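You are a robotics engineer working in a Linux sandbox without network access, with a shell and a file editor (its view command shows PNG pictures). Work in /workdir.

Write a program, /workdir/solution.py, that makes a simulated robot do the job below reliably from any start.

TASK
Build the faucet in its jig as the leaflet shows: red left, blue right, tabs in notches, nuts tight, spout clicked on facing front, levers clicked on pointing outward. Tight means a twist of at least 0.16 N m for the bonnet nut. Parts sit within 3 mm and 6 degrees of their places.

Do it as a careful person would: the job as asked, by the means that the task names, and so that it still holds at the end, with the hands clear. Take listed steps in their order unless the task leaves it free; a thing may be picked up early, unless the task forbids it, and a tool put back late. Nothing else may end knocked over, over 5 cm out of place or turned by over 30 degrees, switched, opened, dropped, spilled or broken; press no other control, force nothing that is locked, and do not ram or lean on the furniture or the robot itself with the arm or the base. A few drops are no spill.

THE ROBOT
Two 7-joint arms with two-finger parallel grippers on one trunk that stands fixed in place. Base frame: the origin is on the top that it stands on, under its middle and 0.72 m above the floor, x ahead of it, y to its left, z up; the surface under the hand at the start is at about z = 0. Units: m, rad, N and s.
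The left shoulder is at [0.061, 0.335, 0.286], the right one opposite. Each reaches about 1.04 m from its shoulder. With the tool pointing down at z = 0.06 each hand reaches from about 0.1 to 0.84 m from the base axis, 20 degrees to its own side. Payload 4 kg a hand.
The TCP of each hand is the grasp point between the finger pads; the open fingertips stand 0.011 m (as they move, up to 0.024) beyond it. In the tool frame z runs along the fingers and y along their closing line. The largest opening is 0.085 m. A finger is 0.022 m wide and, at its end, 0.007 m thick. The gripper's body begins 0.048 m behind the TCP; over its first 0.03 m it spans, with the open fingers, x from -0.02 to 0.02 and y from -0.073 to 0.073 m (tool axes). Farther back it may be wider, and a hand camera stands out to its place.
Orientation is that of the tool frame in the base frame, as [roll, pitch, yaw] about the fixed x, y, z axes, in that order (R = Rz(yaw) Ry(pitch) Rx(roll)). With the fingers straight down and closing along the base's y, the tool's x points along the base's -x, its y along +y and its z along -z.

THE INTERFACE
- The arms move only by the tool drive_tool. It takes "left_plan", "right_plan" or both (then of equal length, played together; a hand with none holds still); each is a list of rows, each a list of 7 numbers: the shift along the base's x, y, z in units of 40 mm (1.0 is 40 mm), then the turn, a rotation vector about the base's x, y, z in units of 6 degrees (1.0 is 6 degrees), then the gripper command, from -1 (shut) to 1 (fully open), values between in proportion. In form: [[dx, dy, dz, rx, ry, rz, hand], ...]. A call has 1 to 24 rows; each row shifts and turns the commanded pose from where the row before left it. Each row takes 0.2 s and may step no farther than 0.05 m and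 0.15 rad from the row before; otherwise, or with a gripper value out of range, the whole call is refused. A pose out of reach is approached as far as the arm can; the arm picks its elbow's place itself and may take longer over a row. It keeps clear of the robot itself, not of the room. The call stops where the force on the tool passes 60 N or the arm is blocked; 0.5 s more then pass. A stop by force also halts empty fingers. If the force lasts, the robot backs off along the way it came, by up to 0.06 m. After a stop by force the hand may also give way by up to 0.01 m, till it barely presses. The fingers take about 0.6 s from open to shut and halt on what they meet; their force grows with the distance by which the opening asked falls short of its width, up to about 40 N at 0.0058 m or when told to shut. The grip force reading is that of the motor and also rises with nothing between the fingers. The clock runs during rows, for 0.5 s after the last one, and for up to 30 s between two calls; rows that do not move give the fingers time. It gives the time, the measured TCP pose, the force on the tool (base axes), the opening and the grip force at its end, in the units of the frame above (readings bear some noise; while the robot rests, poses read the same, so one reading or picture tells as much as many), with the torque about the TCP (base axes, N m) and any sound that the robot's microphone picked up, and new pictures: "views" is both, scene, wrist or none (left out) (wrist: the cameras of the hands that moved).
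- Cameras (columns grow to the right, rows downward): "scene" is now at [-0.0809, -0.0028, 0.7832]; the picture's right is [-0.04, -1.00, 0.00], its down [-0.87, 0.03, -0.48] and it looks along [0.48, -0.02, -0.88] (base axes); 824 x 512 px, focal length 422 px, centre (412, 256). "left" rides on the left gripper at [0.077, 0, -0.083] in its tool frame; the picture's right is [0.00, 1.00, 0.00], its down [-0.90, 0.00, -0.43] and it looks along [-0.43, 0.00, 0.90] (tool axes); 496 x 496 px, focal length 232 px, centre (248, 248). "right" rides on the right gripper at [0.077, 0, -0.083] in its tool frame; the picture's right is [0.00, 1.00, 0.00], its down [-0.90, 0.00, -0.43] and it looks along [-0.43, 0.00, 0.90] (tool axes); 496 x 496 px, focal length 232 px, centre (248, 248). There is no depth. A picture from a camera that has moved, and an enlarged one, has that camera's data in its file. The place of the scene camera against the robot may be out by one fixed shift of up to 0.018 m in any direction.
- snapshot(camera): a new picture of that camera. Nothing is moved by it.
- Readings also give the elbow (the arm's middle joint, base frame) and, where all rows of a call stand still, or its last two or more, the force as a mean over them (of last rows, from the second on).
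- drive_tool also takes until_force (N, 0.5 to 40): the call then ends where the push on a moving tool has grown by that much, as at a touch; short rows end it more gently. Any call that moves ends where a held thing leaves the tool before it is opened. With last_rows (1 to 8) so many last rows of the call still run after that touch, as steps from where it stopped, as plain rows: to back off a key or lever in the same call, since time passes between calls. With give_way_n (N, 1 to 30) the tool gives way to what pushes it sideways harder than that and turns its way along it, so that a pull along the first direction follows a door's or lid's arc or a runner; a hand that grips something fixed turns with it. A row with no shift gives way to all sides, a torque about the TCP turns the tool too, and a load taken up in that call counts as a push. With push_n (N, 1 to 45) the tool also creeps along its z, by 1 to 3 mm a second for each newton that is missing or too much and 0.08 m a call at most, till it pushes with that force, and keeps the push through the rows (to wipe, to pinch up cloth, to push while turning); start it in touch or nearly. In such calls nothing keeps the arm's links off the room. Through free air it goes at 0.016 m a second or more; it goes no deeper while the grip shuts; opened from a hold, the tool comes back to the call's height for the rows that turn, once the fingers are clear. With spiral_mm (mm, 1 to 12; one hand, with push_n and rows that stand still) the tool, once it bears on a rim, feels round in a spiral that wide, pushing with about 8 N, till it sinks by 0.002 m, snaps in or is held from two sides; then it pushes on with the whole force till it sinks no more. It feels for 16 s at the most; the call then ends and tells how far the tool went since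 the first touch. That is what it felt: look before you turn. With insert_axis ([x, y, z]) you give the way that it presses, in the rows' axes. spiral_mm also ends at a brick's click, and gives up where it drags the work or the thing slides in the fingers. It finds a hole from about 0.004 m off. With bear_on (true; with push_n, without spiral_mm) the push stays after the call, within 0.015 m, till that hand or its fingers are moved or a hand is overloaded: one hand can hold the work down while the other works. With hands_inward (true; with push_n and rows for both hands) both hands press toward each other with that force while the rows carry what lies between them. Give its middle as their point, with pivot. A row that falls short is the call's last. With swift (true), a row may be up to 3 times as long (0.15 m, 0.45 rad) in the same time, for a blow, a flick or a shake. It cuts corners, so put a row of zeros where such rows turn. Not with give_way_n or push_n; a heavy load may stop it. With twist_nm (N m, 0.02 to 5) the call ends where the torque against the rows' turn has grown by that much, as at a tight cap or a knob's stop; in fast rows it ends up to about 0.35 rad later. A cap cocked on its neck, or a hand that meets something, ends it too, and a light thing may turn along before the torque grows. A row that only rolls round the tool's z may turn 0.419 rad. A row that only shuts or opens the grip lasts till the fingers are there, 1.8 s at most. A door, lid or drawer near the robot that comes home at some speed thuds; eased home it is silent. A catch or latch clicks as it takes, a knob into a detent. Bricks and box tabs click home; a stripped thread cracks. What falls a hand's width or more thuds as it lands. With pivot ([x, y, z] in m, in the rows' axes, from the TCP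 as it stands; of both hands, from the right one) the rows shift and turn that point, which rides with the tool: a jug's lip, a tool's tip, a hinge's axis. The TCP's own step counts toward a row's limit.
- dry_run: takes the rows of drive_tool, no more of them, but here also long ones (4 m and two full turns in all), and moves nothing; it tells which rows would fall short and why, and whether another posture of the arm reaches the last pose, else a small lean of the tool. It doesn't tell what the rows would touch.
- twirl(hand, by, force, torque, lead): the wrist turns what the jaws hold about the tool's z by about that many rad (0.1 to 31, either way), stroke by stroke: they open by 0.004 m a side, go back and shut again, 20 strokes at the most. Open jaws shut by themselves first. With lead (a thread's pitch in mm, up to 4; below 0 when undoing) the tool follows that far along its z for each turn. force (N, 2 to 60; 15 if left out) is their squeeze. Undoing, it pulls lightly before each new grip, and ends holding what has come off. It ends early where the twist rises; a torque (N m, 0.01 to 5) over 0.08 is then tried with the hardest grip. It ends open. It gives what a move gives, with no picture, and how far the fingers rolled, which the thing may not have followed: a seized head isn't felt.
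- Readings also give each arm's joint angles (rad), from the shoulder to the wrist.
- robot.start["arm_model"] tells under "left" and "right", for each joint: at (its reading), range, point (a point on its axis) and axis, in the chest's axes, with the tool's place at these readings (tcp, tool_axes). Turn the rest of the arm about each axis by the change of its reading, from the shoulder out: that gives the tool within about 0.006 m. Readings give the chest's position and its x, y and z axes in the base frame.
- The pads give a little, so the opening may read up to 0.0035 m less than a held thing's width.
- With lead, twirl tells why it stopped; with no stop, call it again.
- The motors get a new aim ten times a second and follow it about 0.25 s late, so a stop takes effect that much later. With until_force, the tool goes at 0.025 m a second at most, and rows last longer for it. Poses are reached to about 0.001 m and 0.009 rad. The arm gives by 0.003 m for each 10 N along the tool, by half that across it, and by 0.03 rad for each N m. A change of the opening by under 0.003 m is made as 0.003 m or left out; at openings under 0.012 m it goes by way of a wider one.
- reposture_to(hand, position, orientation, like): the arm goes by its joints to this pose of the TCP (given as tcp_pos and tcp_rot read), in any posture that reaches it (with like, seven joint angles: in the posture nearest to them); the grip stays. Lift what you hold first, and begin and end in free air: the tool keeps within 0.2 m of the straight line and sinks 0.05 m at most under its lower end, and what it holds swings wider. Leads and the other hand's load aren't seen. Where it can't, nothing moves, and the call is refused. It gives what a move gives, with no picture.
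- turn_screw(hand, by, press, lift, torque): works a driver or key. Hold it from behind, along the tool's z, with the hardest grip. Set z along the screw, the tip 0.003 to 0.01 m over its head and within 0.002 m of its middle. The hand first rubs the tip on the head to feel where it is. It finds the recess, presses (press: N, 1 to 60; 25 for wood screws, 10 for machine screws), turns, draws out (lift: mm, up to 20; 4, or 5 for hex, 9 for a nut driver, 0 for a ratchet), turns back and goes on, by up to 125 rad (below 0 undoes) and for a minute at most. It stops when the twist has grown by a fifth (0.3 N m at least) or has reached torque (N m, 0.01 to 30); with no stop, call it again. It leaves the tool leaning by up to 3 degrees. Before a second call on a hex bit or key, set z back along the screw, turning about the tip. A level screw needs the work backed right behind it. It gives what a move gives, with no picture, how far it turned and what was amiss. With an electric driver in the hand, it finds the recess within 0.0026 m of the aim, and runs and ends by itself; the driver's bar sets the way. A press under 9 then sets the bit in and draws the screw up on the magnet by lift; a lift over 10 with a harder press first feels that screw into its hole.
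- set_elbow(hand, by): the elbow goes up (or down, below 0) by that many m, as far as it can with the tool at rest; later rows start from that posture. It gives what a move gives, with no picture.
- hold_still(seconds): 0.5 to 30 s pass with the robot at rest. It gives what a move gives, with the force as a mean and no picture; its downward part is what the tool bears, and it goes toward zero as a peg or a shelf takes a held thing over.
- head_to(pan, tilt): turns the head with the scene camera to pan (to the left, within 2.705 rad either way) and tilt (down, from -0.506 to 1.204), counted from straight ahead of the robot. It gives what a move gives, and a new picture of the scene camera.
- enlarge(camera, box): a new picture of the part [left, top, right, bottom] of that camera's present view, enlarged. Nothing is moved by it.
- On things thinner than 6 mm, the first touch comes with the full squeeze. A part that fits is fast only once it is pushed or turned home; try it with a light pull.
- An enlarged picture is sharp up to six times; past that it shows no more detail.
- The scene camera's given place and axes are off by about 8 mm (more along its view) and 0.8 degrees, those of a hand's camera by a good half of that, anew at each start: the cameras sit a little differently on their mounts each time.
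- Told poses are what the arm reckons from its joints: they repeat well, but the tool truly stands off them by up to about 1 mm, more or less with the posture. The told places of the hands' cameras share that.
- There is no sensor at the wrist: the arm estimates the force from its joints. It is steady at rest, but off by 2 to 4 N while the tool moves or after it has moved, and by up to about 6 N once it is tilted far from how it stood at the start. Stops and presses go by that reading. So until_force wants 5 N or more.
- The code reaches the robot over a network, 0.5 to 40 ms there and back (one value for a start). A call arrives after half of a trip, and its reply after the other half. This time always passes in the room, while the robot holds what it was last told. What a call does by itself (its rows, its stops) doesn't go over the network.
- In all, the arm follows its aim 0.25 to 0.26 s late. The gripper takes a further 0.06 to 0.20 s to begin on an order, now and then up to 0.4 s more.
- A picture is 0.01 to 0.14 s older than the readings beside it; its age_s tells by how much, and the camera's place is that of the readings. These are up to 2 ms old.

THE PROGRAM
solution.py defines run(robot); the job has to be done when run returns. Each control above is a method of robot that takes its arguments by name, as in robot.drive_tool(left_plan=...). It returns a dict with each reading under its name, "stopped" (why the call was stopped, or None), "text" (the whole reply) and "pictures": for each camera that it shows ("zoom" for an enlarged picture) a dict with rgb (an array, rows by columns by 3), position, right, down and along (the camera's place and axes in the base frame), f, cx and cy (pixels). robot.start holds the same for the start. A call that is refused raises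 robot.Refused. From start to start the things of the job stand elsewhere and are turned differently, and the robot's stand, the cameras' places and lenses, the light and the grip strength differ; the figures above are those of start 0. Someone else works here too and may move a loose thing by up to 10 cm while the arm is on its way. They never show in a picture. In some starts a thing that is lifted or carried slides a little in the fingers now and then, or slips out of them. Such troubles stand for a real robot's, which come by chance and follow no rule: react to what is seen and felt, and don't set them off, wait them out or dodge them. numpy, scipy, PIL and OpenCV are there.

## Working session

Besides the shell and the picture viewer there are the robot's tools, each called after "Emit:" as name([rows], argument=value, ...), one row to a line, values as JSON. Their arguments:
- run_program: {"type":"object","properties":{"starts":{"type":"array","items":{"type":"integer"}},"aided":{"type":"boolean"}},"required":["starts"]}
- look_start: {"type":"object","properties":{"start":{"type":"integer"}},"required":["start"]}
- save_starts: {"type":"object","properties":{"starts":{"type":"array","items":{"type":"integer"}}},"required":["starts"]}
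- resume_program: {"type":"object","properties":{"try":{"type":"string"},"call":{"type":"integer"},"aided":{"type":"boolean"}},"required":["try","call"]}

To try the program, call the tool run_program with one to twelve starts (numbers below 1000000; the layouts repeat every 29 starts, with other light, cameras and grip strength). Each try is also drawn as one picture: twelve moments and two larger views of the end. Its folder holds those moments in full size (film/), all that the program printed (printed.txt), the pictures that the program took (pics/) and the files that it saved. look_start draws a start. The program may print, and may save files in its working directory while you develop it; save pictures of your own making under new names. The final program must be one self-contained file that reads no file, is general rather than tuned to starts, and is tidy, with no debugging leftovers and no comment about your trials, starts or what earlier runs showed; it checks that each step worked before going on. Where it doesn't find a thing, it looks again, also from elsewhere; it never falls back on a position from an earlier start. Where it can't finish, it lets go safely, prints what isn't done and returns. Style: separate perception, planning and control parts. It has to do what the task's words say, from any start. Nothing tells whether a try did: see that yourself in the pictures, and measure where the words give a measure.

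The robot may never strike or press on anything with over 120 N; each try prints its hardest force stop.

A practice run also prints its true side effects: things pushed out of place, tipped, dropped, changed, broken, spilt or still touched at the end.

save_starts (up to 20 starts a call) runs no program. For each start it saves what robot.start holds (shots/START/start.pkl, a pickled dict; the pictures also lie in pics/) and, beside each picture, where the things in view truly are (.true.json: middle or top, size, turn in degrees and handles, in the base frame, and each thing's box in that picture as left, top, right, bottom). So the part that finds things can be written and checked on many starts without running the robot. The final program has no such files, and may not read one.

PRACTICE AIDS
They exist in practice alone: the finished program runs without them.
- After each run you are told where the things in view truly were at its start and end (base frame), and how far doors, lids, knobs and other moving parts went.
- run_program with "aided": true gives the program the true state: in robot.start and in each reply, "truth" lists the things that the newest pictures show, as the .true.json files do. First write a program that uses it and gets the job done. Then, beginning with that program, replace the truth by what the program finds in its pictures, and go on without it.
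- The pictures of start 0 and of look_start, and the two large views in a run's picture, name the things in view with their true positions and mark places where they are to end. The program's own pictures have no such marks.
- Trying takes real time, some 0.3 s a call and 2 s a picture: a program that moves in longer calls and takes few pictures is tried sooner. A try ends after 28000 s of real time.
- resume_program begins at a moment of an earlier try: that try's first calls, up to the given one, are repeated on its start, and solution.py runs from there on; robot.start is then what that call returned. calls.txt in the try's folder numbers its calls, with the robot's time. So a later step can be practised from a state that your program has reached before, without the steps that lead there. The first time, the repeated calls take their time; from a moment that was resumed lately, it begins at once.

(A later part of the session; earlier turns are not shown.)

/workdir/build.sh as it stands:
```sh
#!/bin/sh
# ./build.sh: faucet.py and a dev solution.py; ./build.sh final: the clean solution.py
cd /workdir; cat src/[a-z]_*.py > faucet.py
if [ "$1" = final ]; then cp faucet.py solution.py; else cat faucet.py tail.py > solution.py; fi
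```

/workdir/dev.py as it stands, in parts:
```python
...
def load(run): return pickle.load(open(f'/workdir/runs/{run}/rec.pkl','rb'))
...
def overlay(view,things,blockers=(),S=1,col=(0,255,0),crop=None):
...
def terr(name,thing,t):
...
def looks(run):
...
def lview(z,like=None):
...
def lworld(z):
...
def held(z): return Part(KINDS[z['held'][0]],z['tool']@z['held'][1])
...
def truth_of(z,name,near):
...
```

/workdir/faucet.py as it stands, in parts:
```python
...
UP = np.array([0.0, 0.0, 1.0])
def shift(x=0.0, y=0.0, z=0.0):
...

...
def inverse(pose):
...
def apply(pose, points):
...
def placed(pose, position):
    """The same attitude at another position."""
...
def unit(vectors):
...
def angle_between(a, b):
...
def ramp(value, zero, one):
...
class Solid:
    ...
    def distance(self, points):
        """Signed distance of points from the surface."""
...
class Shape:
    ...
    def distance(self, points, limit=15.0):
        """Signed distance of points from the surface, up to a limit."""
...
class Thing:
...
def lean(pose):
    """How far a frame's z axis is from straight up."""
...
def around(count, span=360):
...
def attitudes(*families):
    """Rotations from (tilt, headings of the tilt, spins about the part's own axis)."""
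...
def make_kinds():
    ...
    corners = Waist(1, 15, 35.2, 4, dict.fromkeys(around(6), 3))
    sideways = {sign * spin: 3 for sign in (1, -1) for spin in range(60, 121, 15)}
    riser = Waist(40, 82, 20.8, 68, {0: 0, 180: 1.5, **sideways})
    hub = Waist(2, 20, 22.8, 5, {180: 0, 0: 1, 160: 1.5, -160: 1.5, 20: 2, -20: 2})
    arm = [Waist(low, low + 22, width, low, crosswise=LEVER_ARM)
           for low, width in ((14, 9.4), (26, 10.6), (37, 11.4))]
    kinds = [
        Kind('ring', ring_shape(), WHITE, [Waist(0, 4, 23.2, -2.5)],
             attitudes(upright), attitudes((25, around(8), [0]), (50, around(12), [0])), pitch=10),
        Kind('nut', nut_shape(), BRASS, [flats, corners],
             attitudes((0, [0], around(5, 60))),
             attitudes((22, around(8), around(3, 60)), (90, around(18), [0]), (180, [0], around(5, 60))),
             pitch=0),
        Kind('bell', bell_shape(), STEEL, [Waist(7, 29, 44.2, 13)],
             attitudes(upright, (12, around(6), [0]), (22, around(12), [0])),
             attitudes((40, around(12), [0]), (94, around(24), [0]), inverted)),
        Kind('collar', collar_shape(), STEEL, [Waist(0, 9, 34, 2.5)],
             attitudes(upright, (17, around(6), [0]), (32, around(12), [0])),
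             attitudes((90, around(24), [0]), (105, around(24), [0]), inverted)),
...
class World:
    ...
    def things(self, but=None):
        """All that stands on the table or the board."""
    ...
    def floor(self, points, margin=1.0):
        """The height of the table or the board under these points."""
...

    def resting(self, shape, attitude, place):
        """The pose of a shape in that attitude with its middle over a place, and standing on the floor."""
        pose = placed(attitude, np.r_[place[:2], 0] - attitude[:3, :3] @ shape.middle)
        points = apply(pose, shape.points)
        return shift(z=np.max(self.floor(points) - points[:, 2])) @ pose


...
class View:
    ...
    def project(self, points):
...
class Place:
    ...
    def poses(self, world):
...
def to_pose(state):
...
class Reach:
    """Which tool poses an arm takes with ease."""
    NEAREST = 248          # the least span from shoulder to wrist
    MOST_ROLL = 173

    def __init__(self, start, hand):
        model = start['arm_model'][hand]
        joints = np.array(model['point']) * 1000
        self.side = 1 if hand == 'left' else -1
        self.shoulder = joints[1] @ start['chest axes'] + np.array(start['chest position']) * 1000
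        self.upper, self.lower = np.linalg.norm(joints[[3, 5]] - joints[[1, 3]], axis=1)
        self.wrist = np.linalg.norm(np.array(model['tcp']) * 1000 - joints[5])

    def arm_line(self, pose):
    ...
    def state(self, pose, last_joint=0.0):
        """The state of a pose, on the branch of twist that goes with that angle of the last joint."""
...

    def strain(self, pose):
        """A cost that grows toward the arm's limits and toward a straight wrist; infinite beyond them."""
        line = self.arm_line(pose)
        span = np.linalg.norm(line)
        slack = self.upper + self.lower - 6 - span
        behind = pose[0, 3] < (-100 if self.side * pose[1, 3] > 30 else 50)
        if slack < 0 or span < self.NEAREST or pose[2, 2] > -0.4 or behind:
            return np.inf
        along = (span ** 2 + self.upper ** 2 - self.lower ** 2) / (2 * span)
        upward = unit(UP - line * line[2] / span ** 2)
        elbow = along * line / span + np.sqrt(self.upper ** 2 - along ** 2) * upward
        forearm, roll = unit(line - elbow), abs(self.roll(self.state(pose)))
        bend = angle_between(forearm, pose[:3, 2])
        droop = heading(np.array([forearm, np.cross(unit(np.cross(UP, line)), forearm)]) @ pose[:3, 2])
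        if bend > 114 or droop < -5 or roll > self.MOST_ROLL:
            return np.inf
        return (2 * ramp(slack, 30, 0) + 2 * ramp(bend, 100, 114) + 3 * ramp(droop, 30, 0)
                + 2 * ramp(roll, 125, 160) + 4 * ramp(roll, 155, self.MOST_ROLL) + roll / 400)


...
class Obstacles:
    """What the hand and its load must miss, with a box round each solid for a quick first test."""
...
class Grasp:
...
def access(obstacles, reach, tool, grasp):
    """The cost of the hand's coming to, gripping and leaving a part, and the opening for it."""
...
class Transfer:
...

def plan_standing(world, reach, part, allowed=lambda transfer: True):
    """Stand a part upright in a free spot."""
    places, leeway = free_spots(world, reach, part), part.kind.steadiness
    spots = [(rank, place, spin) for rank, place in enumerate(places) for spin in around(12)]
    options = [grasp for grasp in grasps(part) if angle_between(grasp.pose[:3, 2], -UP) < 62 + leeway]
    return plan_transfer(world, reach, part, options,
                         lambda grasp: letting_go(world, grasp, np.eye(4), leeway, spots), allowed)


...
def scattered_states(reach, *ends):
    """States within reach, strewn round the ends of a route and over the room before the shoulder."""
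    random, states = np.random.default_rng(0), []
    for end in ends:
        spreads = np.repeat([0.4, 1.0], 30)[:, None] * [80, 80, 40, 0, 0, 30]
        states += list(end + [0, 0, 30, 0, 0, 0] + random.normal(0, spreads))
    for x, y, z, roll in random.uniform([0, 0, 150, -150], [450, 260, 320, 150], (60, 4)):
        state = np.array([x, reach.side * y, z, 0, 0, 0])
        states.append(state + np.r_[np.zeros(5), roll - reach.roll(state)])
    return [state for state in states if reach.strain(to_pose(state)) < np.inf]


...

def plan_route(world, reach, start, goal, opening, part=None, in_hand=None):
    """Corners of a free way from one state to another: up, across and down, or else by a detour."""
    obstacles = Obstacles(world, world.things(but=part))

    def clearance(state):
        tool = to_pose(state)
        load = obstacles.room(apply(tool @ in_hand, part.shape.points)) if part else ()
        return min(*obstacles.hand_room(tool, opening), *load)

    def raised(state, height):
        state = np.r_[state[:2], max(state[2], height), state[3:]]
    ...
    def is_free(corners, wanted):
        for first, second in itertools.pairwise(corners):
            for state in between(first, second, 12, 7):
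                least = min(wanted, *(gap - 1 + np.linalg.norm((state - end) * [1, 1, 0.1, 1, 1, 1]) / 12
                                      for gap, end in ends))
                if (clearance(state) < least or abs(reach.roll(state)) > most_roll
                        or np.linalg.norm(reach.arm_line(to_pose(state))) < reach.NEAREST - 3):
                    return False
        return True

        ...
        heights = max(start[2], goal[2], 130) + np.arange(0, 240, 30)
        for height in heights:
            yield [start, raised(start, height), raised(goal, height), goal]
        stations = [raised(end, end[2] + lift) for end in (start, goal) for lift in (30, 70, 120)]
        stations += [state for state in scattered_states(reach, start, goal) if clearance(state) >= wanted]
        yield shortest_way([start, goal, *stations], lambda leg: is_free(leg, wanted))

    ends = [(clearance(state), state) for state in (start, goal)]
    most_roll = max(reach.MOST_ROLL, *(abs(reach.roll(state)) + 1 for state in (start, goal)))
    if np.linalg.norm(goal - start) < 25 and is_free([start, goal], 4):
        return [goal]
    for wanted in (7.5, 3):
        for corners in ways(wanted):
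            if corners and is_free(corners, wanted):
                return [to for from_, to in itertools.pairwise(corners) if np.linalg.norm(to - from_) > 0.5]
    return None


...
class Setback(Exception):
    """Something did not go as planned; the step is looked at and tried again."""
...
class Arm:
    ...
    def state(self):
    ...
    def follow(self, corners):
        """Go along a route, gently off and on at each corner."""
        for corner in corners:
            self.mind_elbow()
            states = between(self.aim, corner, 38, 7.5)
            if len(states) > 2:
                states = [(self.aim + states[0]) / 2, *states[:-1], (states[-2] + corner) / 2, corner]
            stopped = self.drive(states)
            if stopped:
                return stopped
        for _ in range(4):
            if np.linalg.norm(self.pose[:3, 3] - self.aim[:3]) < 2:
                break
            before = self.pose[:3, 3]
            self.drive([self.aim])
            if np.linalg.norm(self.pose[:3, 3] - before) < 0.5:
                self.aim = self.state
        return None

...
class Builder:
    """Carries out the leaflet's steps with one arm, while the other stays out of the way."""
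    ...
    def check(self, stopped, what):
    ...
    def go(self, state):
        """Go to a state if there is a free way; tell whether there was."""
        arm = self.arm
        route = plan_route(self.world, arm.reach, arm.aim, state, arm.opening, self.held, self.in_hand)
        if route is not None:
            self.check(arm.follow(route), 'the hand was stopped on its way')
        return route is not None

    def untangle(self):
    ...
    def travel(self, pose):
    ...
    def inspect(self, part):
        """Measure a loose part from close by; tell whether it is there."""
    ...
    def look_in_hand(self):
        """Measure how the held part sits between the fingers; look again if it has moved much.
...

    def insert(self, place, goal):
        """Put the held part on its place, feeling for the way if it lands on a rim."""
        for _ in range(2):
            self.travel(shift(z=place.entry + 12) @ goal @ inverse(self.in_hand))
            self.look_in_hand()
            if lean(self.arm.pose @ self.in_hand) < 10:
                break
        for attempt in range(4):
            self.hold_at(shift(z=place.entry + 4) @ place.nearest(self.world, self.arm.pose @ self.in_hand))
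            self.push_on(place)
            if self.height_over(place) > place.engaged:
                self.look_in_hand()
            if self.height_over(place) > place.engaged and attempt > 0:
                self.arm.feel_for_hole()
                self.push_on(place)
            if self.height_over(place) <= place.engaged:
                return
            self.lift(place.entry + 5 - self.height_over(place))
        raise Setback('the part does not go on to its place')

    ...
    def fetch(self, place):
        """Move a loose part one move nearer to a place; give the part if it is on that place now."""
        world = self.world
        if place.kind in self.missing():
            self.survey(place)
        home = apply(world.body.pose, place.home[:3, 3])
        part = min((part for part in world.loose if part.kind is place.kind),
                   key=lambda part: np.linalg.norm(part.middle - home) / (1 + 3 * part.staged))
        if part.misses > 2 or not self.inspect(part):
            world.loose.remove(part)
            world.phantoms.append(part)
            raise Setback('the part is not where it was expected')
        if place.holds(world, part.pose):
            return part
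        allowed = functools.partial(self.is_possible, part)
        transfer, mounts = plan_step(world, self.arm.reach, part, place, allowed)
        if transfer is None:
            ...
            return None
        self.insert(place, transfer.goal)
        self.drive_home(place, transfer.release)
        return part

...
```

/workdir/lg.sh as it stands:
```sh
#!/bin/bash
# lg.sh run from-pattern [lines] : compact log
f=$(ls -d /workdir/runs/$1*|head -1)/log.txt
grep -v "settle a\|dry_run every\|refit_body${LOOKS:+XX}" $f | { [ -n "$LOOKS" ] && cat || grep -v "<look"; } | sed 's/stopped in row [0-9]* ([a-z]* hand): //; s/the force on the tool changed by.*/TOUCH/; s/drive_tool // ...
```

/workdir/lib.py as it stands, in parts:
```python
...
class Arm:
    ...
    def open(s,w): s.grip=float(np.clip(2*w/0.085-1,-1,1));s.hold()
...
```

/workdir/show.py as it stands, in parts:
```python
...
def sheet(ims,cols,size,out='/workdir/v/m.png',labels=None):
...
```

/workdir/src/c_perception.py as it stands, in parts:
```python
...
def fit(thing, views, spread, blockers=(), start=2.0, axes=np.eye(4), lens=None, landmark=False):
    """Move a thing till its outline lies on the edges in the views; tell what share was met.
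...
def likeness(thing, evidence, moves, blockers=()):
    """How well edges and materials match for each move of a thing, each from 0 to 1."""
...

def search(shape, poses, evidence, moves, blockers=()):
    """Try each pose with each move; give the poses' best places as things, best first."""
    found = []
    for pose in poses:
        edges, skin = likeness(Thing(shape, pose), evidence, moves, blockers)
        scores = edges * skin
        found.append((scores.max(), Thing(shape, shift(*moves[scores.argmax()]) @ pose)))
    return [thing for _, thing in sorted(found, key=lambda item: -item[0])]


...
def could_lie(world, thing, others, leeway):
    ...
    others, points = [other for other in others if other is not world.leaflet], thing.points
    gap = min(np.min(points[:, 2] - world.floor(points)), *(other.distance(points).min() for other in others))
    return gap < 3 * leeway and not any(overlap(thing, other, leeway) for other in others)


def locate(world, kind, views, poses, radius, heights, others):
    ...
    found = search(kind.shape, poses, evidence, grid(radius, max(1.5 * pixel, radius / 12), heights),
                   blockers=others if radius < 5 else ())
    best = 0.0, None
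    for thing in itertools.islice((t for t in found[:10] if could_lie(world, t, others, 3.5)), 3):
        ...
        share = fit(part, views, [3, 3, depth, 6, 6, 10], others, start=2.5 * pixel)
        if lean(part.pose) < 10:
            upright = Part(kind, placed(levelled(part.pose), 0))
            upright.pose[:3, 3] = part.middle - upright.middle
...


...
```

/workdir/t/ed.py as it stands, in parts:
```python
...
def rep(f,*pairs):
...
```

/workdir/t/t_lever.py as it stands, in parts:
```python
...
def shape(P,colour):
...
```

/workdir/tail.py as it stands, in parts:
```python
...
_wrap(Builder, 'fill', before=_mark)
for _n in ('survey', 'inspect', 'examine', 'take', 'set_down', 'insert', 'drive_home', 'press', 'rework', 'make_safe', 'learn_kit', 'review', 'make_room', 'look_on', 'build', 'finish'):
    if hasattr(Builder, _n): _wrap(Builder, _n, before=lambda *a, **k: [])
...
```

```bash
cd /workdir && grep -c "out of reach" runs/030_*/log.txt; grep -h "out of reach" runs/030_*/log.txt runs/026_*/log.txt | sed 's/  */ /g' | cut -c1-260 | head -20; grep -h "fall short" runs/030_*/log.txt | cut -c1-250 | head; ./lg.sh "030*start18" "review" 200 | grep -v "<locate [a-z ]* 0.[01]\|spot_parts" | head -70
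```

```text
runs/030_start15/log.txt:0
runs/030_start18/log.txt:2
runs/030_start29/log.txt:0
runs/030_start40/log.txt:0
runs/030_start49/log.txt:1
runs/030_start53/log.txt:1
runs/030_start57/log.txt:0
runs/030_start65/log.txt:0
runs/030_start68/log.txt:0
runs/030_start77/log.txt:0
 603 . drive_tool {} t 1064.6 [418.3 13.2 196.5] F [-0.1 1.4 -3. ] w 34.9 None ['left hand out of reach, approached as far as the arm can: row 4 (row 4: joint 6 at its end (1 is at the shoulder); short by 0.01 m and 0.0 rad)']
 605 . drive_tool {} t 1071.8 [419.3 11.4 205.2] F [ 0.2 0.4 -0.4] w 34.6 None ['left hand out of reach, approached as far as the arm can: row 1 (row 1: joint 6 at its end (1 is at the shoulder); short by 0.007 m and 0.017 rad)']
 451 . drive_tool {} t 808.9 [ 285.9 -117.2 91.3] F [0.9 0. 0.2] w 37.4 None ['left hand out of reach, approached as far as the arm can: row 1 (row 1: joint 6 at its end (1 is at the shoulder); short by 0.006 m and 0.017 rad)']
 331 . drive_tool {} t 451.4 [585.8 13.5 359.2] F [ 1.7 0.1 -1.9] w 85.1 None ['right hand out of reach, approached as far as the arm can: row 3 (row 3: joint 6 at its end (1 is at the shoulder); short by 0.01 m and 0.0 rad)']
 120 . drive_tool {} t 176.1 [416. 175.3 184.5] F [-0.4 0.2 0.7] w 22.4 None ['left hand out of reach, approached as far as the arm can: row 4 (row 4: joint 3, 5 at its end (1 is at the shoulder); short by 0.008 m and 0.07 rad)']
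 123 . drive_tool {} t 178.5 [371.7 234.7 184.5] F [ 1. -2. -0.7] w 85.3 None ['left hand out of reach, approached as far as the arm can: row 4 (row 4: joint 3, 5 at its end (1 is at the shoulder); short by 0.021 m and 0.052 rad)']
 163 . drive_tool {} t 200.8 [434.5 211.5 31.8] F [-0.8 -2.4 1.9] w 23.2 None ['left hand out of reach, approached as far as the arm can: row 1 (row 1: joint 3, 5 at its end (1 is at the shoulder); short by 0.004 m and 0.035 rad)']
 175 . drive_tool {} t 216.3 [436.2 182.3 185.3] F [-1. -1.5 -0.2] w 22.4 None ['left hand out of reach, approached as far as the arm can: row 19 (row 19: joint 3, 5 at its end (1 is at the shoulder); short by 0.003 m and 0.087 rad']
 178 . drive_tool {} t 222.5 [359.8 265. 184.5] F [ 0.4 -1.6 -0.3] w 85.3 None ['left hand out of reach, approached as far as the arm can: row 23 (row 23: joint 3, 5 at its end (1 is at the shoulder); short by 0.004 m and 0.14 rad)']
 210 . drive_tool {} t 233.9 [365.1 239.6 184.9] F [-1. 0.6 1. ] w 85.3 None ['left hand out of reach, approached as far as the arm can: row 3 (row 3: joint 3, 5 at its end (1 is at the shoulder); short by 0.01 m and 0.07 rad)']
 212 . drive_tool {} t 235.2 [424. 268.2 185.1] F [-0.9 -0.1 0.8] w 85.3 None ['left hand out of reach, approached as far as the arm can: row 4 (row 4: joint 3, 5 at its end (1 is at the shoulder); short by 0.033 m and 0.07 rad)']
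 254 . drive_tool {} t 246.5 [438.1 250. 185. ] F [-1.4 0.5 0. ] w 85.3 None ['left hand out of reach, approached as far as the arm can: row 1 (row 1: joint 3, 5 at its end (1 is at the shoulder); short by 0.012 m and 0.052 rad)']
 256 . drive_tool {} t 247.9 [378.5 279.9 185.6] F [ 1.9 -1.3 -1.1] w 85.3 None ['left hand out of reach, approached as far as the arm can: row 4 (row 4: joint 3, 5 at its end (1 is at the shoulder); short by 0.032 m and 0.052 rad)']
 298 . drive_tool {} t 259.3 [374.3 246.1 184.5] F [-1.4 1. 0.5] w 85.3 None ['left hand out of reach, approached as far as the arm can: row 2 (row 2: joint 3, 5 at its end (1 is at the shoulder); short by 0.034 m and 0.07 rad)']
 299 . drive_tool {} t 260.0 [372.7 235.6 184.5] F [-0.9 0.4 0.8] w 85.3 None ['left hand out of reach, approached as far as the arm can: row 1 (row 1: joint 3, 5 at its end (1 is at the shoulder); short by 0.022 m and 0.087 rad)']
 301 . drive_tool {} t 261.4 [429. 265.1 184.6] F [-2.6 -0.9 -0.1] w 85.3 None ['left hand out of reach, approached as far as the arm can: row 4 (row 4: joint 3, 5 at its end (1 is at the shoulder); short by 0.033 m and 0.052 rad)']
 337 . drive_tool {} t 273.5 [440.2 247.2 185.2] F [-0.8 0.4 -0.9] w 85.3 None ['left hand out of reach, approached as far as the arm can: row 1 (row 1: joint 3, 5 at its end (1 is at the shoulder); short by 0.011 m and 0.052 rad)']
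 339 . drive_tool {} t 274.8 [380. 278.7 184.6] F [-0.5 -0.8 -0.5] w 85.3 None ['left hand out of reach, approached as far as the arm can: row 4 (row 4: joint 3, 5 at its end (1 is at the shoulder); short by 0.033 m and 0.052 rad)']
 381 . drive_tool {} t 286.3 [375.4 246.1 184.4] F [ 0.5 0.3 -0.5] w 85.3 None ['left hand out of reach, approached as far as the arm can: row 2 (row 2: joint 3, 5 at its end (1 is at the shoulder); short by 0.033 m and 0.07 rad)']
 384 . drive_tool {} t 288.4 [430.1 271.9 184.7] F [-2.1 -1. 0.9] w 85.3 None ['left hand out of reach, approached as far as the arm can: row 4 (row 4: joint 3, 5 at its end (1 is at the shoulder); short by 0.031 m and 0.052 rad)']
  76   dry_run right hand would fall short: row 3, 5, 6, 7, 8 (row 3: the arm would meet the robot's body; short by 0.025 m and 0.0 rad; another posture of the arm reaches the last pose)
  77   dry_run right hand would fall short: row 4, 6, 7, 8, 9, 10 (row 4: the arm would meet the robot's body; short by 0.025 m and 0.0 rad; another posture of the arm reaches the last pose)
  78   dry_run right hand would fall short: row 3 (row 3: the arm would meet the robot's body; short by 0.025 m and 0.0 rad; another posture of the arm reaches the last pose)
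  79   dry_run right hand would fall short: row 4, 6, 7, 8, 9, 10 (row 4: the arm would meet the robot's body; short by 0.025 m and 0.0 rad; another posture of the arm reaches the last pose)
 757 review
 757 examine
 762 <examine False off place [0. 0. 0. 0.] fast False ERR[7.2 -117.1 91.7 -96.8 0. ] (7.0s)
 762 examine
 766 <examine False off place [0. 0. 0. 0.] fast False ERR[6.8 -117. 91.6 -96.8 0. ] (7.8s)
 766 fill lift rod ==================== t 1292.3 cpu 236.7 wait 1774.47
 766 inspect
 770 make_safe
 770 survey
 782 ELBOW set from -20.22 to -13.19 [270.9 172.9 613.9] moved [0. -0.1 0.5]
 785 <locate rod 0.29 [405.9 173.5 -10. 0. -0.1] ERR[-6.1 16.5 18. -97. 0. ] 
 785 <locate rod 0.24 [406.9 172.5 -1.7 4.1 -0.1] ERR[-6.5 18. 26.2 -92.9 0. ] 
 785 inspect
 790 <locate rod 0.25 [413.4 119.7 16.8 93.7 -115.7] ERR[-0.6 1.5 3.2 -3.3 0. ] 
 790 make_safe
 790 survey
 804 <locate rod 0.28 [405.1 174. -11.2 0. -0.3] ERR[-6.9 17. 16.8 -97. 0. ] 
 804 <locate rod 0.26 [406.9 172.3 -2.9 5. -0.2] ERR[-6.8 18.2 25. -92. 0. ] 
 804 <locate rod 0.28 [405.1 174. -11.2 0. -0.3] ERR[-6.9 17. 16.8 -97. 0. ] 
 804 <locate rod 0.26 [406.9 172.3 -2.9 5. -0.2] ERR[-6.8 18.2 25. -92. 0. ] 
 804 <locate rod 0.55 [414.1 118. 10.1 91.8 -81.3] ERR[-0.5 -0.1 -2.1 -5.2 0. ] 
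 804 <locate rod 0.54 [414. 118. 9.9 91.6 -65. ] ERR[-0.5 -0.1 -2.2 -5.4 0. ] 
 804 inspect
 809 <locate rod 0.32 [412.9 118.4 8.4 96.2 -89.5] ERR[-0.7 0.1 -6.9 -0.8 0. ] 
 809 <locate rod 0.32 [412.9 118.4 8.4 96.2 -89.5] ERR[-0.7 0.1 -6.9 -0.8 0. ] 
 809 <plan_step NONE (4.3s)
 809 make_room
 809 make_safe
 809 inspect
 815 <locate rod 0.43 [413. 118.5 15. 97.5 -111.2] ERR[-1.1 0.2 -1. 0.5 0. ] 
 815 <locate rod 0.43 [413. 118.5 15. 97.5 -111.2] ERR[-1.1 0.2 -1. 0.5 0. ] 
 816 <plan_step mounts False cost 23.51 w 13.6 lean 97.45 open 27.6 27.6 [408.9 195.3 27.8 -22.4 -1.2 273.1] [506.9 245.9 29.1 -22.4 -1.2 273.1] (4.2s)
 816 take
 817 grip 27.7
 820 <quality 0.44 [413. 117.3 14.8 97. -112.6] ERR[-1.1 -1.1 -0.9 -0. 0. ] 
 822 . {'until_force': 9} t 1361.8 [409. 193.7 28.4] F [1.4 -1.1 -1.6] w 27.7 None 
 823 grip 13.3
 823 <take opening 13.3 of 13.6 
 825 set_down
 829 <fit_in_hand 1 0.75 change [0.2 -0.1 0.4] [0. 0.6 0.3] ERR[-0.6 -0.7 -0.2 -0.1 0. ] 
 831 <hold_at miss [0.2 -0.1 -0.2] [0.6 0. -0.4] 
 832 . {'until_force': 5} t 1371.4 [507.1 246.1 28.2] F [1.8 -3.3 -0.9] w 13.3 None 
 834 inspect
 840 <locate rod 0.33 [511.6 166.7 7.8 91.2 -8.5] ERR[-0.5 -0.4 2. 5.2 0. ] 
 840 <locate rod 0.4 [510.4 167.5 0. 84.7 111.7] ERR[-1.1 0.3 -1.4 -1.3 0. ] 
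 841 <plan_step mounts True cost 9.98 w 13.6 lean 0.16 open 27.6 27.6 [507.4 245.5 27.7 -24.7 -0.9 92.2] [408.1 22.6 143.8 51.1 -31.6 58.1] 
 841 take
 842 grip 28.1
 845 <quality 0.45 [510.1 167.6 0. 84.7 111.9] ERR[-1.5 0.4 -1.4 -1.3 0. ] 
 846 . {'until_force': 9} t 1391.7 [507.5 245.2 28.7] F [-0.2 -0.9 -0.4] w 27.7 None 
 848 grip 13.3
 848 <take opening 13.3 of 13.6 
 850 insert
 854 <fit_in_hand 1 0.72 change [0.4 -1.5 -0.1] [0.4 0.6 -1.6] ERR[-0. 2. 0.2 -0.6 0. ] 
 858 <hold_at miss [-0.5 0.1 -0.1] [-0. -0.1 -0.1] 
 859 . {'until_force': 6} t 1408.5 [407.9 21.3 144. ] F [0.2 0.2 3.4] w 13.3 TOUCH
 859 <push_on at [0.1 0.3 0.1 0. ] 
 859 drive_home
 861 examine
 870 <locate rod 0.53 [418.1 40.9 63.8 3.5 60.3] ERR[-1.2 1.2 -0.3 -0.5 0. ] 
 870 <examine True off place [2.8 0.3 3.6 0. ] fast False ERR[-1.2 1.2 -0.3 -0.5 0. ] (7.4s)
 870 review
 870 examine
 875 <locate spout 0.51 [418.1 63.5 85.7 0. 90.2] ERR[-1. 0.3 -2.6 0. 0.2] 
 875 <examine True off place [0.2 0.2 0.1 0.2] fast True ERR[-1. 0.3 -2.6 0. 0.2] (5.6s)
 875 review
 875 examine
 882 <locate red lever 0.65 [469.5 62.8 111.7 0. 1.9] ERR[-0.2 0.6 -0.4 0. 0.9] 
 882 <examine True off place [0.1 -0.4 0.2 2. ] fast True ERR[-0.2 0.6 -0.4 0. 0.9] (6.9s)
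 882 finish
```

```bash
cd /workdir && export OPENBLAS_NUM_THREADS=1 PYTHONPATH=$PYTHONPATH:/workdir && cat > t/t_insp.py <<'E'
"""replay every inspect of saved runs; print score and error"""
from dev import *
import faucet
rows=[]
for run in sys.argv[2:]:
    L=looks(run);k=0
    while k<len(L)-1:
        z=L[k]
        if z['tag'][1]!='inspect' or L[k+1]['tag'][1]!='inspect': k+=1;continue
        views=[lview(L[k]),lview(L[k+1])];w=lworld(z)
        c=np.array(views[0].rgb.shape[1::-1])/2
        part=min(w.loose,key=lambda p:sum(np.linalg.norm(v.project(p.middle)-c) for v in views))
        b=Builder.__new__(Builder);b.world=w;b.close_views=lambda *a:views
        sc=[];ol=faucet.locate
        def loc(*a,**kw):
            r=ol(*a,**kw);sc.append(r[0]);return r
        faucet.locate=loc;ok=b.inspect(part);faucet.locate=ol
        try: e=terr(part.kind.name,part,truth_of(L[k+1],part.kind.name,part.middle))
        except Exception: e=np.full(5,np.nan)
        rows.append((run,k,part.kind.name,ok,max(sc),e));k+=2
pickle.dump(rows,open(sys.argv[1],'wb'))
E
(python t/t_insp.py t/insp_a0.pkl 030_start15 030_start18 030_start29 030_start40 030_start49 &
python t/t_insp.py t/insp_a1.pkl 030_start53 030_start57 030_start65 030_start68 030_start77; wait); cat t/ed.py
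```

```text
import sys
def rep(f,*pairs):
    p='/workdir/src/'+[x for x in __import__('os').listdir('/workdir/src') if x.startswith(f)][0]
    s=open(p).read()
    for a,b in zip(pairs[::2],pairs[1::2]):
        assert s.count(a)==1,(s.count(a),a)
        s=s.replace(a,b)
    open(p,'w').write(s)
```

```bash
cd /workdir/t && export OPENBLAS_NUM_THREADS=1 PYTHONPATH=$PYTHONPATH:/workdir && cat > e40.py <<'E'
from ed import rep
rep('b',
"""             attitudes(upright), attitudes((25, around(8), [0]), (50, around(12), [0])), pitch=10),""",
"""             attitudes(upright),
             attitudes(*[(tilt, around(12), [0]) for tilt in (25, 50, 70)], (90, around(15, 180), [0])),
             pitch=10, steadiness=55),""",
"""    def resting(self, shape, attitude, place):
        \"\"\"The pose of a shape in that attitude with its middle over a place, and standing on the floor.\"\"\"
        pose = placed(attitude, np.r_[place[:2], 0] - attitude[:3, :3] @ shape.middle)
        points = apply(pose, shape.points)
        return shift(z=np.max(self.floor(points) - points[:, 2])) @ pose""",
"""    def sinking(self, thing, margin=1.0):
        \"\"\"How far a thing reaches down into the floor.\"\"\"
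        points = thing.points
        return np.max(self.floor(points, margin) - points[:, 2])

    def resting(self, shape, attitude, place):
        \"\"\"The pose of a shape in that attitude with its middle over a place, and standing on the floor.\"\"\"
        pose = placed(attitude, np.r_[place[:2], 0] - attitude[:3, :3] @ shape.middle)
        return shift(z=self.sinking(Thing(shape, pose))) @ pose""")
rep('c',
"""def search(shape, poses, evidence, moves, blockers=()):
    \"\"\"Try each pose with each move; give the poses' best places as things, best first.\"\"\"
    found = []
    for pose in poses:
        edges, skin = likeness(Thing(shape, pose), evidence, moves, blockers)
        scores = edges * skin
""",
"""def search(shape, poses, evidence, moves, blockers=(), least_rise=lambda thing: -np.inf):
    \"\"\"Try each pose with each move; give the poses' best places as things, best first.\"\"\"
    found = []
    for pose in poses:
        edges, skin = likeness(Thing(shape, pose), evidence, moves, blockers)
        scores = edges * skin * (moves[:, 2] > least_rise(Thing(shape, pose)))
""",
"""    gap = min(np.min(points[:, 2] - world.floor(points)), *(other.distance(points).min() for other in others))
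""",
"""    gap = min(-world.sinking(thing), *(other.distance(points).min() for other in others))
""",
"""                   blockers=others if radius < 5 else ())
""",
"""                   others if radius < 5 else (), lambda thing: world.sinking(thing, -radius - 2) - 4.2)
""",
"""        if lean(part.pose) < 10:
            upright =""",
"""        sinking = world.sinking(part, -6)
        if sinking > 2.5:
            back = views[0].eye + views[-1].eye - 2 * part.middle
            part.pose = shift(*back * (sinking - 0.5) / back[2]) @ part.pose
            share = fit(part, views, [2, 2, 0.2, 3, 3, 5], others, start=1.5)
        if lean(part.pose) < 10:
            upright =""")
rep('d',
"""    MOST_ROLL = 173
""","""    MOST_ROLL, MOST_BEND = 173, 114
""",
"""    def strain(self, pose):
        \"\"\"A cost that grows toward the arm's limits and toward a straight wrist; infinite beyond them.\"\"\"
        line = self.arm_line(pose)
        span = np.linalg.norm(line)
""",
"""    def forearm(self, pose):
        \"\"\"Its direction, with the elbow at its highest.\"\"\"
        line = self.arm_line(pose)
        span = np.linalg.norm(line)
        along = min((span ** 2 + self.upper ** 2 - self.lower ** 2) / (2 * span), self.upper)
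        upward = unit(UP - line * line[2] / span ** 2)
        return unit(line * (1 - along / span) - np.sqrt(self.upper ** 2 - along ** 2) * upward)

    def bend(self, pose):
        return angle_between(self.forearm(pose), pose[:3, 2])

    def strain(self, pose):
        \"\"\"A cost that grows toward the arm's limits and toward a straight wrist; infinite beyond them.\"\"\"
        line = self.arm_line(pose)
        span = np.linalg.norm(line)
""",
"""        along = (span ** 2 + self.upper ** 2 - self.lower ** 2) / (2 * span)
        upward = unit(UP - line * line[2] / span ** 2)
        elbow = along * line / span + np.sqrt(self.upper ** 2 - along ** 2) * upward
        forearm, roll = unit(line - elbow), abs(self.roll(self.state(pose)))
""",
"""        forearm, roll = self.forearm(pose), abs(self.roll(self.state(pose)))
""",
"if bend > 114 or","if bend > self.MOST_BEND or",
"""        return (2 * ramp(slack, 30, 0) + 2 * ramp(bend, 100, 114) + 3 * ramp(droop, 30, 0)""",
"""        return (2 * ramp(slack, 30, 0) + 2 * ramp(bend, 100, self.MOST_BEND) + 3 * ramp(droop, 30, 0)""",
"[80, 80, 40, 0, 0, 30]\n        states += list(end + [0, 0, 30, 0, 0, 0] + random.normal(0, spreads))",
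"[80, 80, 40, 0, 0, 30]\n        untilts = random.uniform(0, 1, (60, 1)) * end * [0, 0, 0, 1, 1, 0]\n        states += list(end + [0, 0, 30, 0, 0, 0] + random.normal(0, spreads) - untilts)",
"""def plan_route(world, reach, start, goal, opening, part=None, in_hand=None):
    \"\"\"Corners of a free way from one state to another: up, across and down, or else by a detour.\"\"\"
""",
"""def plan_route(world, reach, start, goal, opening, part=None, in_hand=None, reserve=0):
    \"\"\"Corners of a free way from one state to another: up, across and down, or else by a detour.

    On the way the wrist keeps so many degrees in reserve.
    \"\"\"
""",
"""                if (clearance(state) < least or abs(reach.roll(state)) > most_roll
""",
"""                if (clearance(state) < least or abs(reach.roll(state)) > most_roll
                        or reach.bend(to_pose(state)) > most_bend
""",
"""    most_roll = max(reach.MOST_ROLL, *(abs(reach.roll(state)) + 1 for state in (start, goal)))
""",
"""    most_roll = max(reach.MOST_ROLL - reserve, *(abs(reach.roll(state)) + 1 for state in (start, goal)))
    most_bend = max(reach.MOST_BEND - reserve, *(reach.bend(to_pose(state)) for state in (start, goal))) + 2
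""",
"""def plan_standing(""",
"""def plan_onward(world, reach, part, place, grasp):
    \"\"\"The mounting of a part that is already held, as it sits between the fingers now.\"\"\"
    obstacles, transfers = Obstacles(world, world.things(but=part)), []
    for goal in place.poses(world):
        cost, release = access(obstacles, reach, shift(z=2) @ goal @ grasp.pose, grasp)
        transfers += [Transfer(grasp, 0, goal, release, cost)] if cost < np.inf else []
    return min(transfers, key=lambda transfer: transfer.cost, default=None)


def plan_standing(""")
rep('e',
"""        \"\"\"Go along a route, gently off and on at each corner.\"\"\"
""","""        \"\"\"Go along a route, gently off and on at each corner, but not beyond a corner that is missed.\"\"\"
""",
"""            if stopped:
                return stopped
        for _ in range(4):
""","""            if stopped:
                return stopped
            if np.linalg.norm(self.aim - corner) > 8:
                break
        for _ in range(4):
""",
"""        route = plan_route(self.world, arm.reach, arm.aim, state, arm.opening, self.held, self.in_hand)
        if route is not None:
            self.check(arm.follow(route), 'the hand was stopped on its way')
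        return route is not None
""",
"""        for reserve in (0, 10, 20):
            route = plan_route(self.world, arm.reach, arm.aim, state, arm.opening, self.held, self.in_hand,
                               reserve)
            if route is None:
                break
            self.check(arm.follow(route), 'the hand was stopped on its way')
            if np.linalg.norm(arm.aim - state) < 30:
                return True
        return False
""",
"""    def insert(self, place, goal):
        \"\"\"Put the held part on its place, feeling for the way if it lands on a rim.\"\"\"
        for _ in range(2):
            self.travel(shift(z=place.entry + 12) @ goal @ inverse(self.in_hand))
            self.look_in_hand()
            if lean(self.arm.pose @ self.in_hand) < 10:
                break
        for attempt""",
"""    def carry(self, place, transfer):
        \"\"\"Bring the held part upright over its place; give the transfer, which is new if the part swung.\"\"\"
        for _ in range(3):
            self.travel(shift(z=place.entry + 12) @ transfer.goal @ inverse(self.in_hand))
            self.look_in_hand()
            if lean(self.arm.pose @ self.in_hand) < 10:
                return transfer
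            grasp = Grasp(self.held.shape, inverse(self.in_hand) @ shift(y=self.in_hand[1, 3]), self.width, 0)
            transfer = plan_onward(self.world, self.arm.reach, self.held, place, grasp)
            if transfer is None:
                break
        raise Setback('the part has swung too far between the fingers')

    def insert(self, place):
        \"\"\"Put the held part on its place, feeling for the way if it lands on a rim.\"\"\"
        for attempt""",
"""        self.insert(place, transfer.goal)
""","""        transfer = self.carry(place, transfer)
        self.insert(place)
""")
E
python e40.py && cd .. && sed -i "s/'set_down', 'insert'/'set_down', 'carry', 'insert'/" tail.py && ./build.sh && (python t/t_insp.py t/insp_b0.pkl 030_start15 030_start18 030_start29 030_start40 030_start49 &
python t/t_insp.py t/insp_b1.pkl 030_start53 030_start57 030_start65 030_start68 030_start77; wait); cat > t/cmp.py <<'E'
from dev import *
A,B=[sum([pickle.load(open(f't/insp_{x}{i}.pkl','rb')) for i in (0,1)],[]) for x in sys.argv[1:3]]
for a,b in zip(A,B):
    if a[3]!=b[3] or abs(a[4]-b[4])>.03 or b[4]<.42 or np.abs(b[5][:2]).max()>2.5: print(a[0][4:],a[1],a[2],a[3],round(a[4],2),a[5].round(1),'->',b[3],round(b[4],2),b[5].round(1))
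print(len(A))
E
python t/cmp.py a b | sed 's/  */ /g'
```

```text
start15 81 spout True 0.41 [ 0.1 -0.4 -0.5 0. 0. ] -> True 0.41 [ 0.1 -0.4 -0.5 0. 0. ]
start18 79 collar True 0.37 [-1.1 -0.3 -0.3 0.5 0. ] -> True 0.37 [-1.1 -0.3 -0.3 0.5 0. ]
start18 110 spout False 0.21 [-0.7 0. -1.3 0. 0.1] -> True 0.34 [ 0.6 0.9 -2.2 0. -0.1]
start18 138 spout True 0.4 [-0.6 0.3 -1.1 0. -0. ] -> True 0.4 [-0.6 0.3 -1.1 0. -0. ]
start18 147 spout True 0.41 [-1.3 -1.1 -1.3 -0.1 -0.3] -> True 0.41 [-1.3 -1.1 -1.3 -0.1 -0.3]
start18 174 rod False 0.16 [ 6.8 -117. 91.6 -96.8 0. ] -> False 0.16 [ 6.8 -117. 91.6 -96.8 0. ]
start18 182 rod False 0.25 [ -6.1 16.5 18. -97. 0. ] -> False 0.25 [ -6.1 16.5 18. -97. 0. ]
start18 190 rod True 0.32 [-0.7 0.1 -6.9 -0.8 0. ] -> True 0.39 [-0.4 -0.1 -0.9 -0.3 0. ]
start18 196 rod True 0.4 [-1.1 0.3 -1.4 -1.3 0. ] -> True 0.41 [-1. 0.3 -1. -1.3 0. ]
start29 82 spout False 0.21 [-0.2 -0.1 -1.4 0. 0.1] -> True 0.52 [-0.4 -0.4 -1.4 0. -0.1]
start40 74 spout False 0.21 [-0.9 0.2 -1.5 0. 0.2] -> True 0.34 [-1.2 0.6 -2.5 0. 0.1]
start40 102 spout True 0.44 [-1.3 1.1 -1.7 0.5 0.1] -> True 0.41 [-1.2 1.2 -1.8 0. 0.1]
start49 71 spout True 0.39 [ 0.1 0.3 -1.3 0. 0.1] -> True 0.39 [ 0.1 0.3 -1.3 0. 0.1]
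start49 86 red lever True 0.34 [ -1. 0.3 -1.1 -17.1 0. ] -> True 0.36 [ -0.3 2.1 5.5 -10.8 0. ]
start57 79 spout True 0.39 [-0.8 -0.1 -1.2 0. 0. ] -> True 0.39 [-0.8 -0.1 -1.2 0. 0. ]
start68 58 collar False 0.02 [ 36.4 -48. 0.2 0. 0. ] -> False 0.03 [ 36.4 -48. 0.2 0. 0. ]
start77 78 spout True 0.39 [-1. -0.1 -1. 0. -0.1] -> True 0.39 [-1. -0.1 -1. 0. -0.1]
160
```

```bash
cd /workdir && export OPENBLAS_NUM_THREADS=1 PYTHONPATH=$PYTHONPATH:/workdir && cat > t/vi.py <<'E'
"""vi.py run k [run k ...]: replay inspect at look k and draw"""
from dev import *
import faucet
ims=[]
for run,k in zip(sys.argv[1::2],map(int,sys.argv[2::2])):
    L=looks(run);z=L[k];views=[lview(L[k]),lview(L[k+1])];w=lworld(z)
    c=np.array(views[0].rgb.shape[1::-1])/2
    part=min(w.loose,key=lambda p:sum(np.linalg.norm(v.project(p.middle)-c) for v in views))
    b=Builder.__new__(Builder);b.world=w;b.close_views=lambda *a:views
    ol=faucet.locate
    def loc(*a,**kw):
        r=ol(*a,**kw);print('  locate',round(r[0],2));return r
    faucet.locate=loc;ok=b.inspect(part);faucet.locate=ol
    try: T=truth_of(L[k+1],part.kind.name,part.middle);print(part.kind.name,ok,part.middle,lean(part.pose),part.pose[2,:3],T['centre'],T['tilt'],T['yaw'])
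    except Exception: print(part.kind.name,ok,part.middle,lean(part.pose))
    ims+=[overlay(v,[part],w.things()) for v in views]
sheet(ims,min(len(ims),4),450)
E
python t/vi.py 030_start49 86 030_start18 79; ./lg.sh "030*start49" "SLIP" 100 | grep -v "<locate [a-z ]* 0.[012]\|spot_parts" | head -50
```

```text
  locate 0.36
  locate 0.36
red lever True [148.72  37.12  27.46] 40.18559961037371 [ 0.02 -0.65  0.76] [0.149, 0.035, 0.022] 51 -36.0
  locate 0.37
  locate 0.36
collar True [478.94 206.69  14.72] 104.5079594259536 [-0.97  0.03 -0.25] [0.48, 0.207, 0.015] 104 150.0
 408 SLIP at [156.3 32.8 130.4 16.4 6.1 128.1] in ['set_down', 'travel', 'go', 'check']
 408 SETBACK set_down the part slipped out of the fingers
 408 make_safe
 408 survey
 423 <locate blue lever 0.56 [195.3 76.9 10.4 0. -83.6] ERR[-0. -0.3 -0.8 0. 0.4] 
 423 <locate red lever 0.3 [169.3 24.5 13.5 23.8 140.7] ERR[-1.7 0.7 3.5 -27.2 0. ] 
 423 inspect
 429 <locate red lever 0.34 [172.4 25.2 13.4 33.9 142.1] ERR[-1. 0.3 -1.1 -17.1 0. ] 
 429 <locate red lever 0.31 [171.4 25.6 12.9 33.2 139.8] ERR[-1. 1.1 0.6 -17.8 0. ] (1.5s)
 430 <plan_step mounts False cost 8.47 w 22.8 lean 0.0 open 36.8 36.8 [165.1 10.9 43.1 27. -5.6 169.4] [257.9 -93.5 44.9 12.9 15.3 140. ] (1.9s)
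 430 take
 431 grip 36.6
 435 <quality 0.28 [171.2 27.1 13.9 34.1 144.9] ERR[-2.7 1.1 -1. -16.9 0. ] 
 437 . {'until_force': 9} t 795.3 [164.2 13. 44. ] F [2.1 -0.7 -0.5] w 36.6 None 
 438 grip 22.6
 438 <take opening 22.6 of 22.8 
 440 set_down
 444 <fit_in_hand 1 0.55 change [8.1 0.1 -5.9] [0. 26. 0.1] ERR[-0.4 0.5 -8.9 14.9 -1.2] 
 445 <fit_in_hand 1 0.61 change [-0.2 0.1 0. ] [-0. 0.1 0.2] ERR[0.5 0.6 -8.9 15.1 -1.4] 
 447 <hold_at miss [0.5 -0.1 0.4] [-0.5 -0.2 -0.1] 
 448 . {'until_force': 5} t 805.9 [261.7 -96.4 48.6] F [0.1 -1.3 1.4] w 22.6 TOUCH
 450 inspect
 451 . {} t 808.9 [285.9 -117.2 91.3] F [0.9 0. 0.2] w 37.4 None ['left hand out of reach, approached as far as the arm can: row 1 (row 1: joint 6 at its end (1 is at the
 456 <locate red lever 0.62 [255.6 -86. 13.3 16.8 121. ] ERR[0.9 0.7 -1. -1.2 -1. ] 
 457 <plan_step mounts True cost 7.51 w 22.8 lean 0.13 open 36.8 36.8 [254. -77.4 42.1 -16.5 -3.1 120.2] [472.1 62.3 142.4 0.1 -0. 0.3] 
 457 take
 458 grip 36.6
 461 <quality 0.56 [255.3 -85.5 13.3 16.9 121.5] ERR[0.3 1.1 -1.1 -1.1 -0.5] 
 462 . {'until_force': 9} t 824.2 [254.4 -77.5 42. ] F [-0.6 -0.8 -2.3] w 36.6 None 
 465 grip 22.9
 465 <take opening 22.9 of 22.8 
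 467 insert
 468 . {} t 830.1 [253.4 -76.6 218.3] F [-1.2 -2.1 -2.7] w 0.0 the held thing left the tool; the comman 
 468 SLIP at [253.4 -76.6 218.3 -16.4 -3.4 120.3] in ['insert', 'travel', 'go', 'check']
 468 SETBACK insert the part slipped out of the fingers
 468 make_safe
 468 survey
 483 <locate blue lever 0.57 [195.4 76.9 10.6 0. -83.5] ERR[0.1 -0.2 -0.6 0. 0.5] 
 483 <locate red lever 0.31 [294.3 -97.7 -1.5 17.4 129.8] ERR[6.5 4.8 -11. -72.6 0. ] 
 483 inspect
 489 <locate red lever 0.53 [273.9 -112.4 21.2 86.8 127.5] ERR[0.5 0.5 -3.1 -3.2 0. ] (1.4s)
 490 <plan_step mounts False cost 11.74 w 9.4 lean 24.0 open 23.4 23.4 [279.9 -81.8 41.8 -2.7 15.5 119.8] [224.2 -72.9 45.2 14.5 -46.8 97.6] (1.1s)
 490 take
 491 grip 23.7
 494 <quality 0.37 [272.9 -112.5 21.2 86.9 128.1] ERR[-0.9 0.3 -3.1 -3.1 0. ] 
 496 . {'until_force': 9} t 874.5 [279.3 -81.4 41.4] F [0.1 -0.4 -0.7] w 23.7 None 
 498 grip 8.9
 498 <take opening 8.9 of 9.4 
 500 set_down
 504 <fit_in_hand 1 0.59 change [-0.5 -0.1 -1.7] [-1.8 -1.6 0.2] ERR[0.5 0.8 -1.1 -1.5 -1.1] 
```

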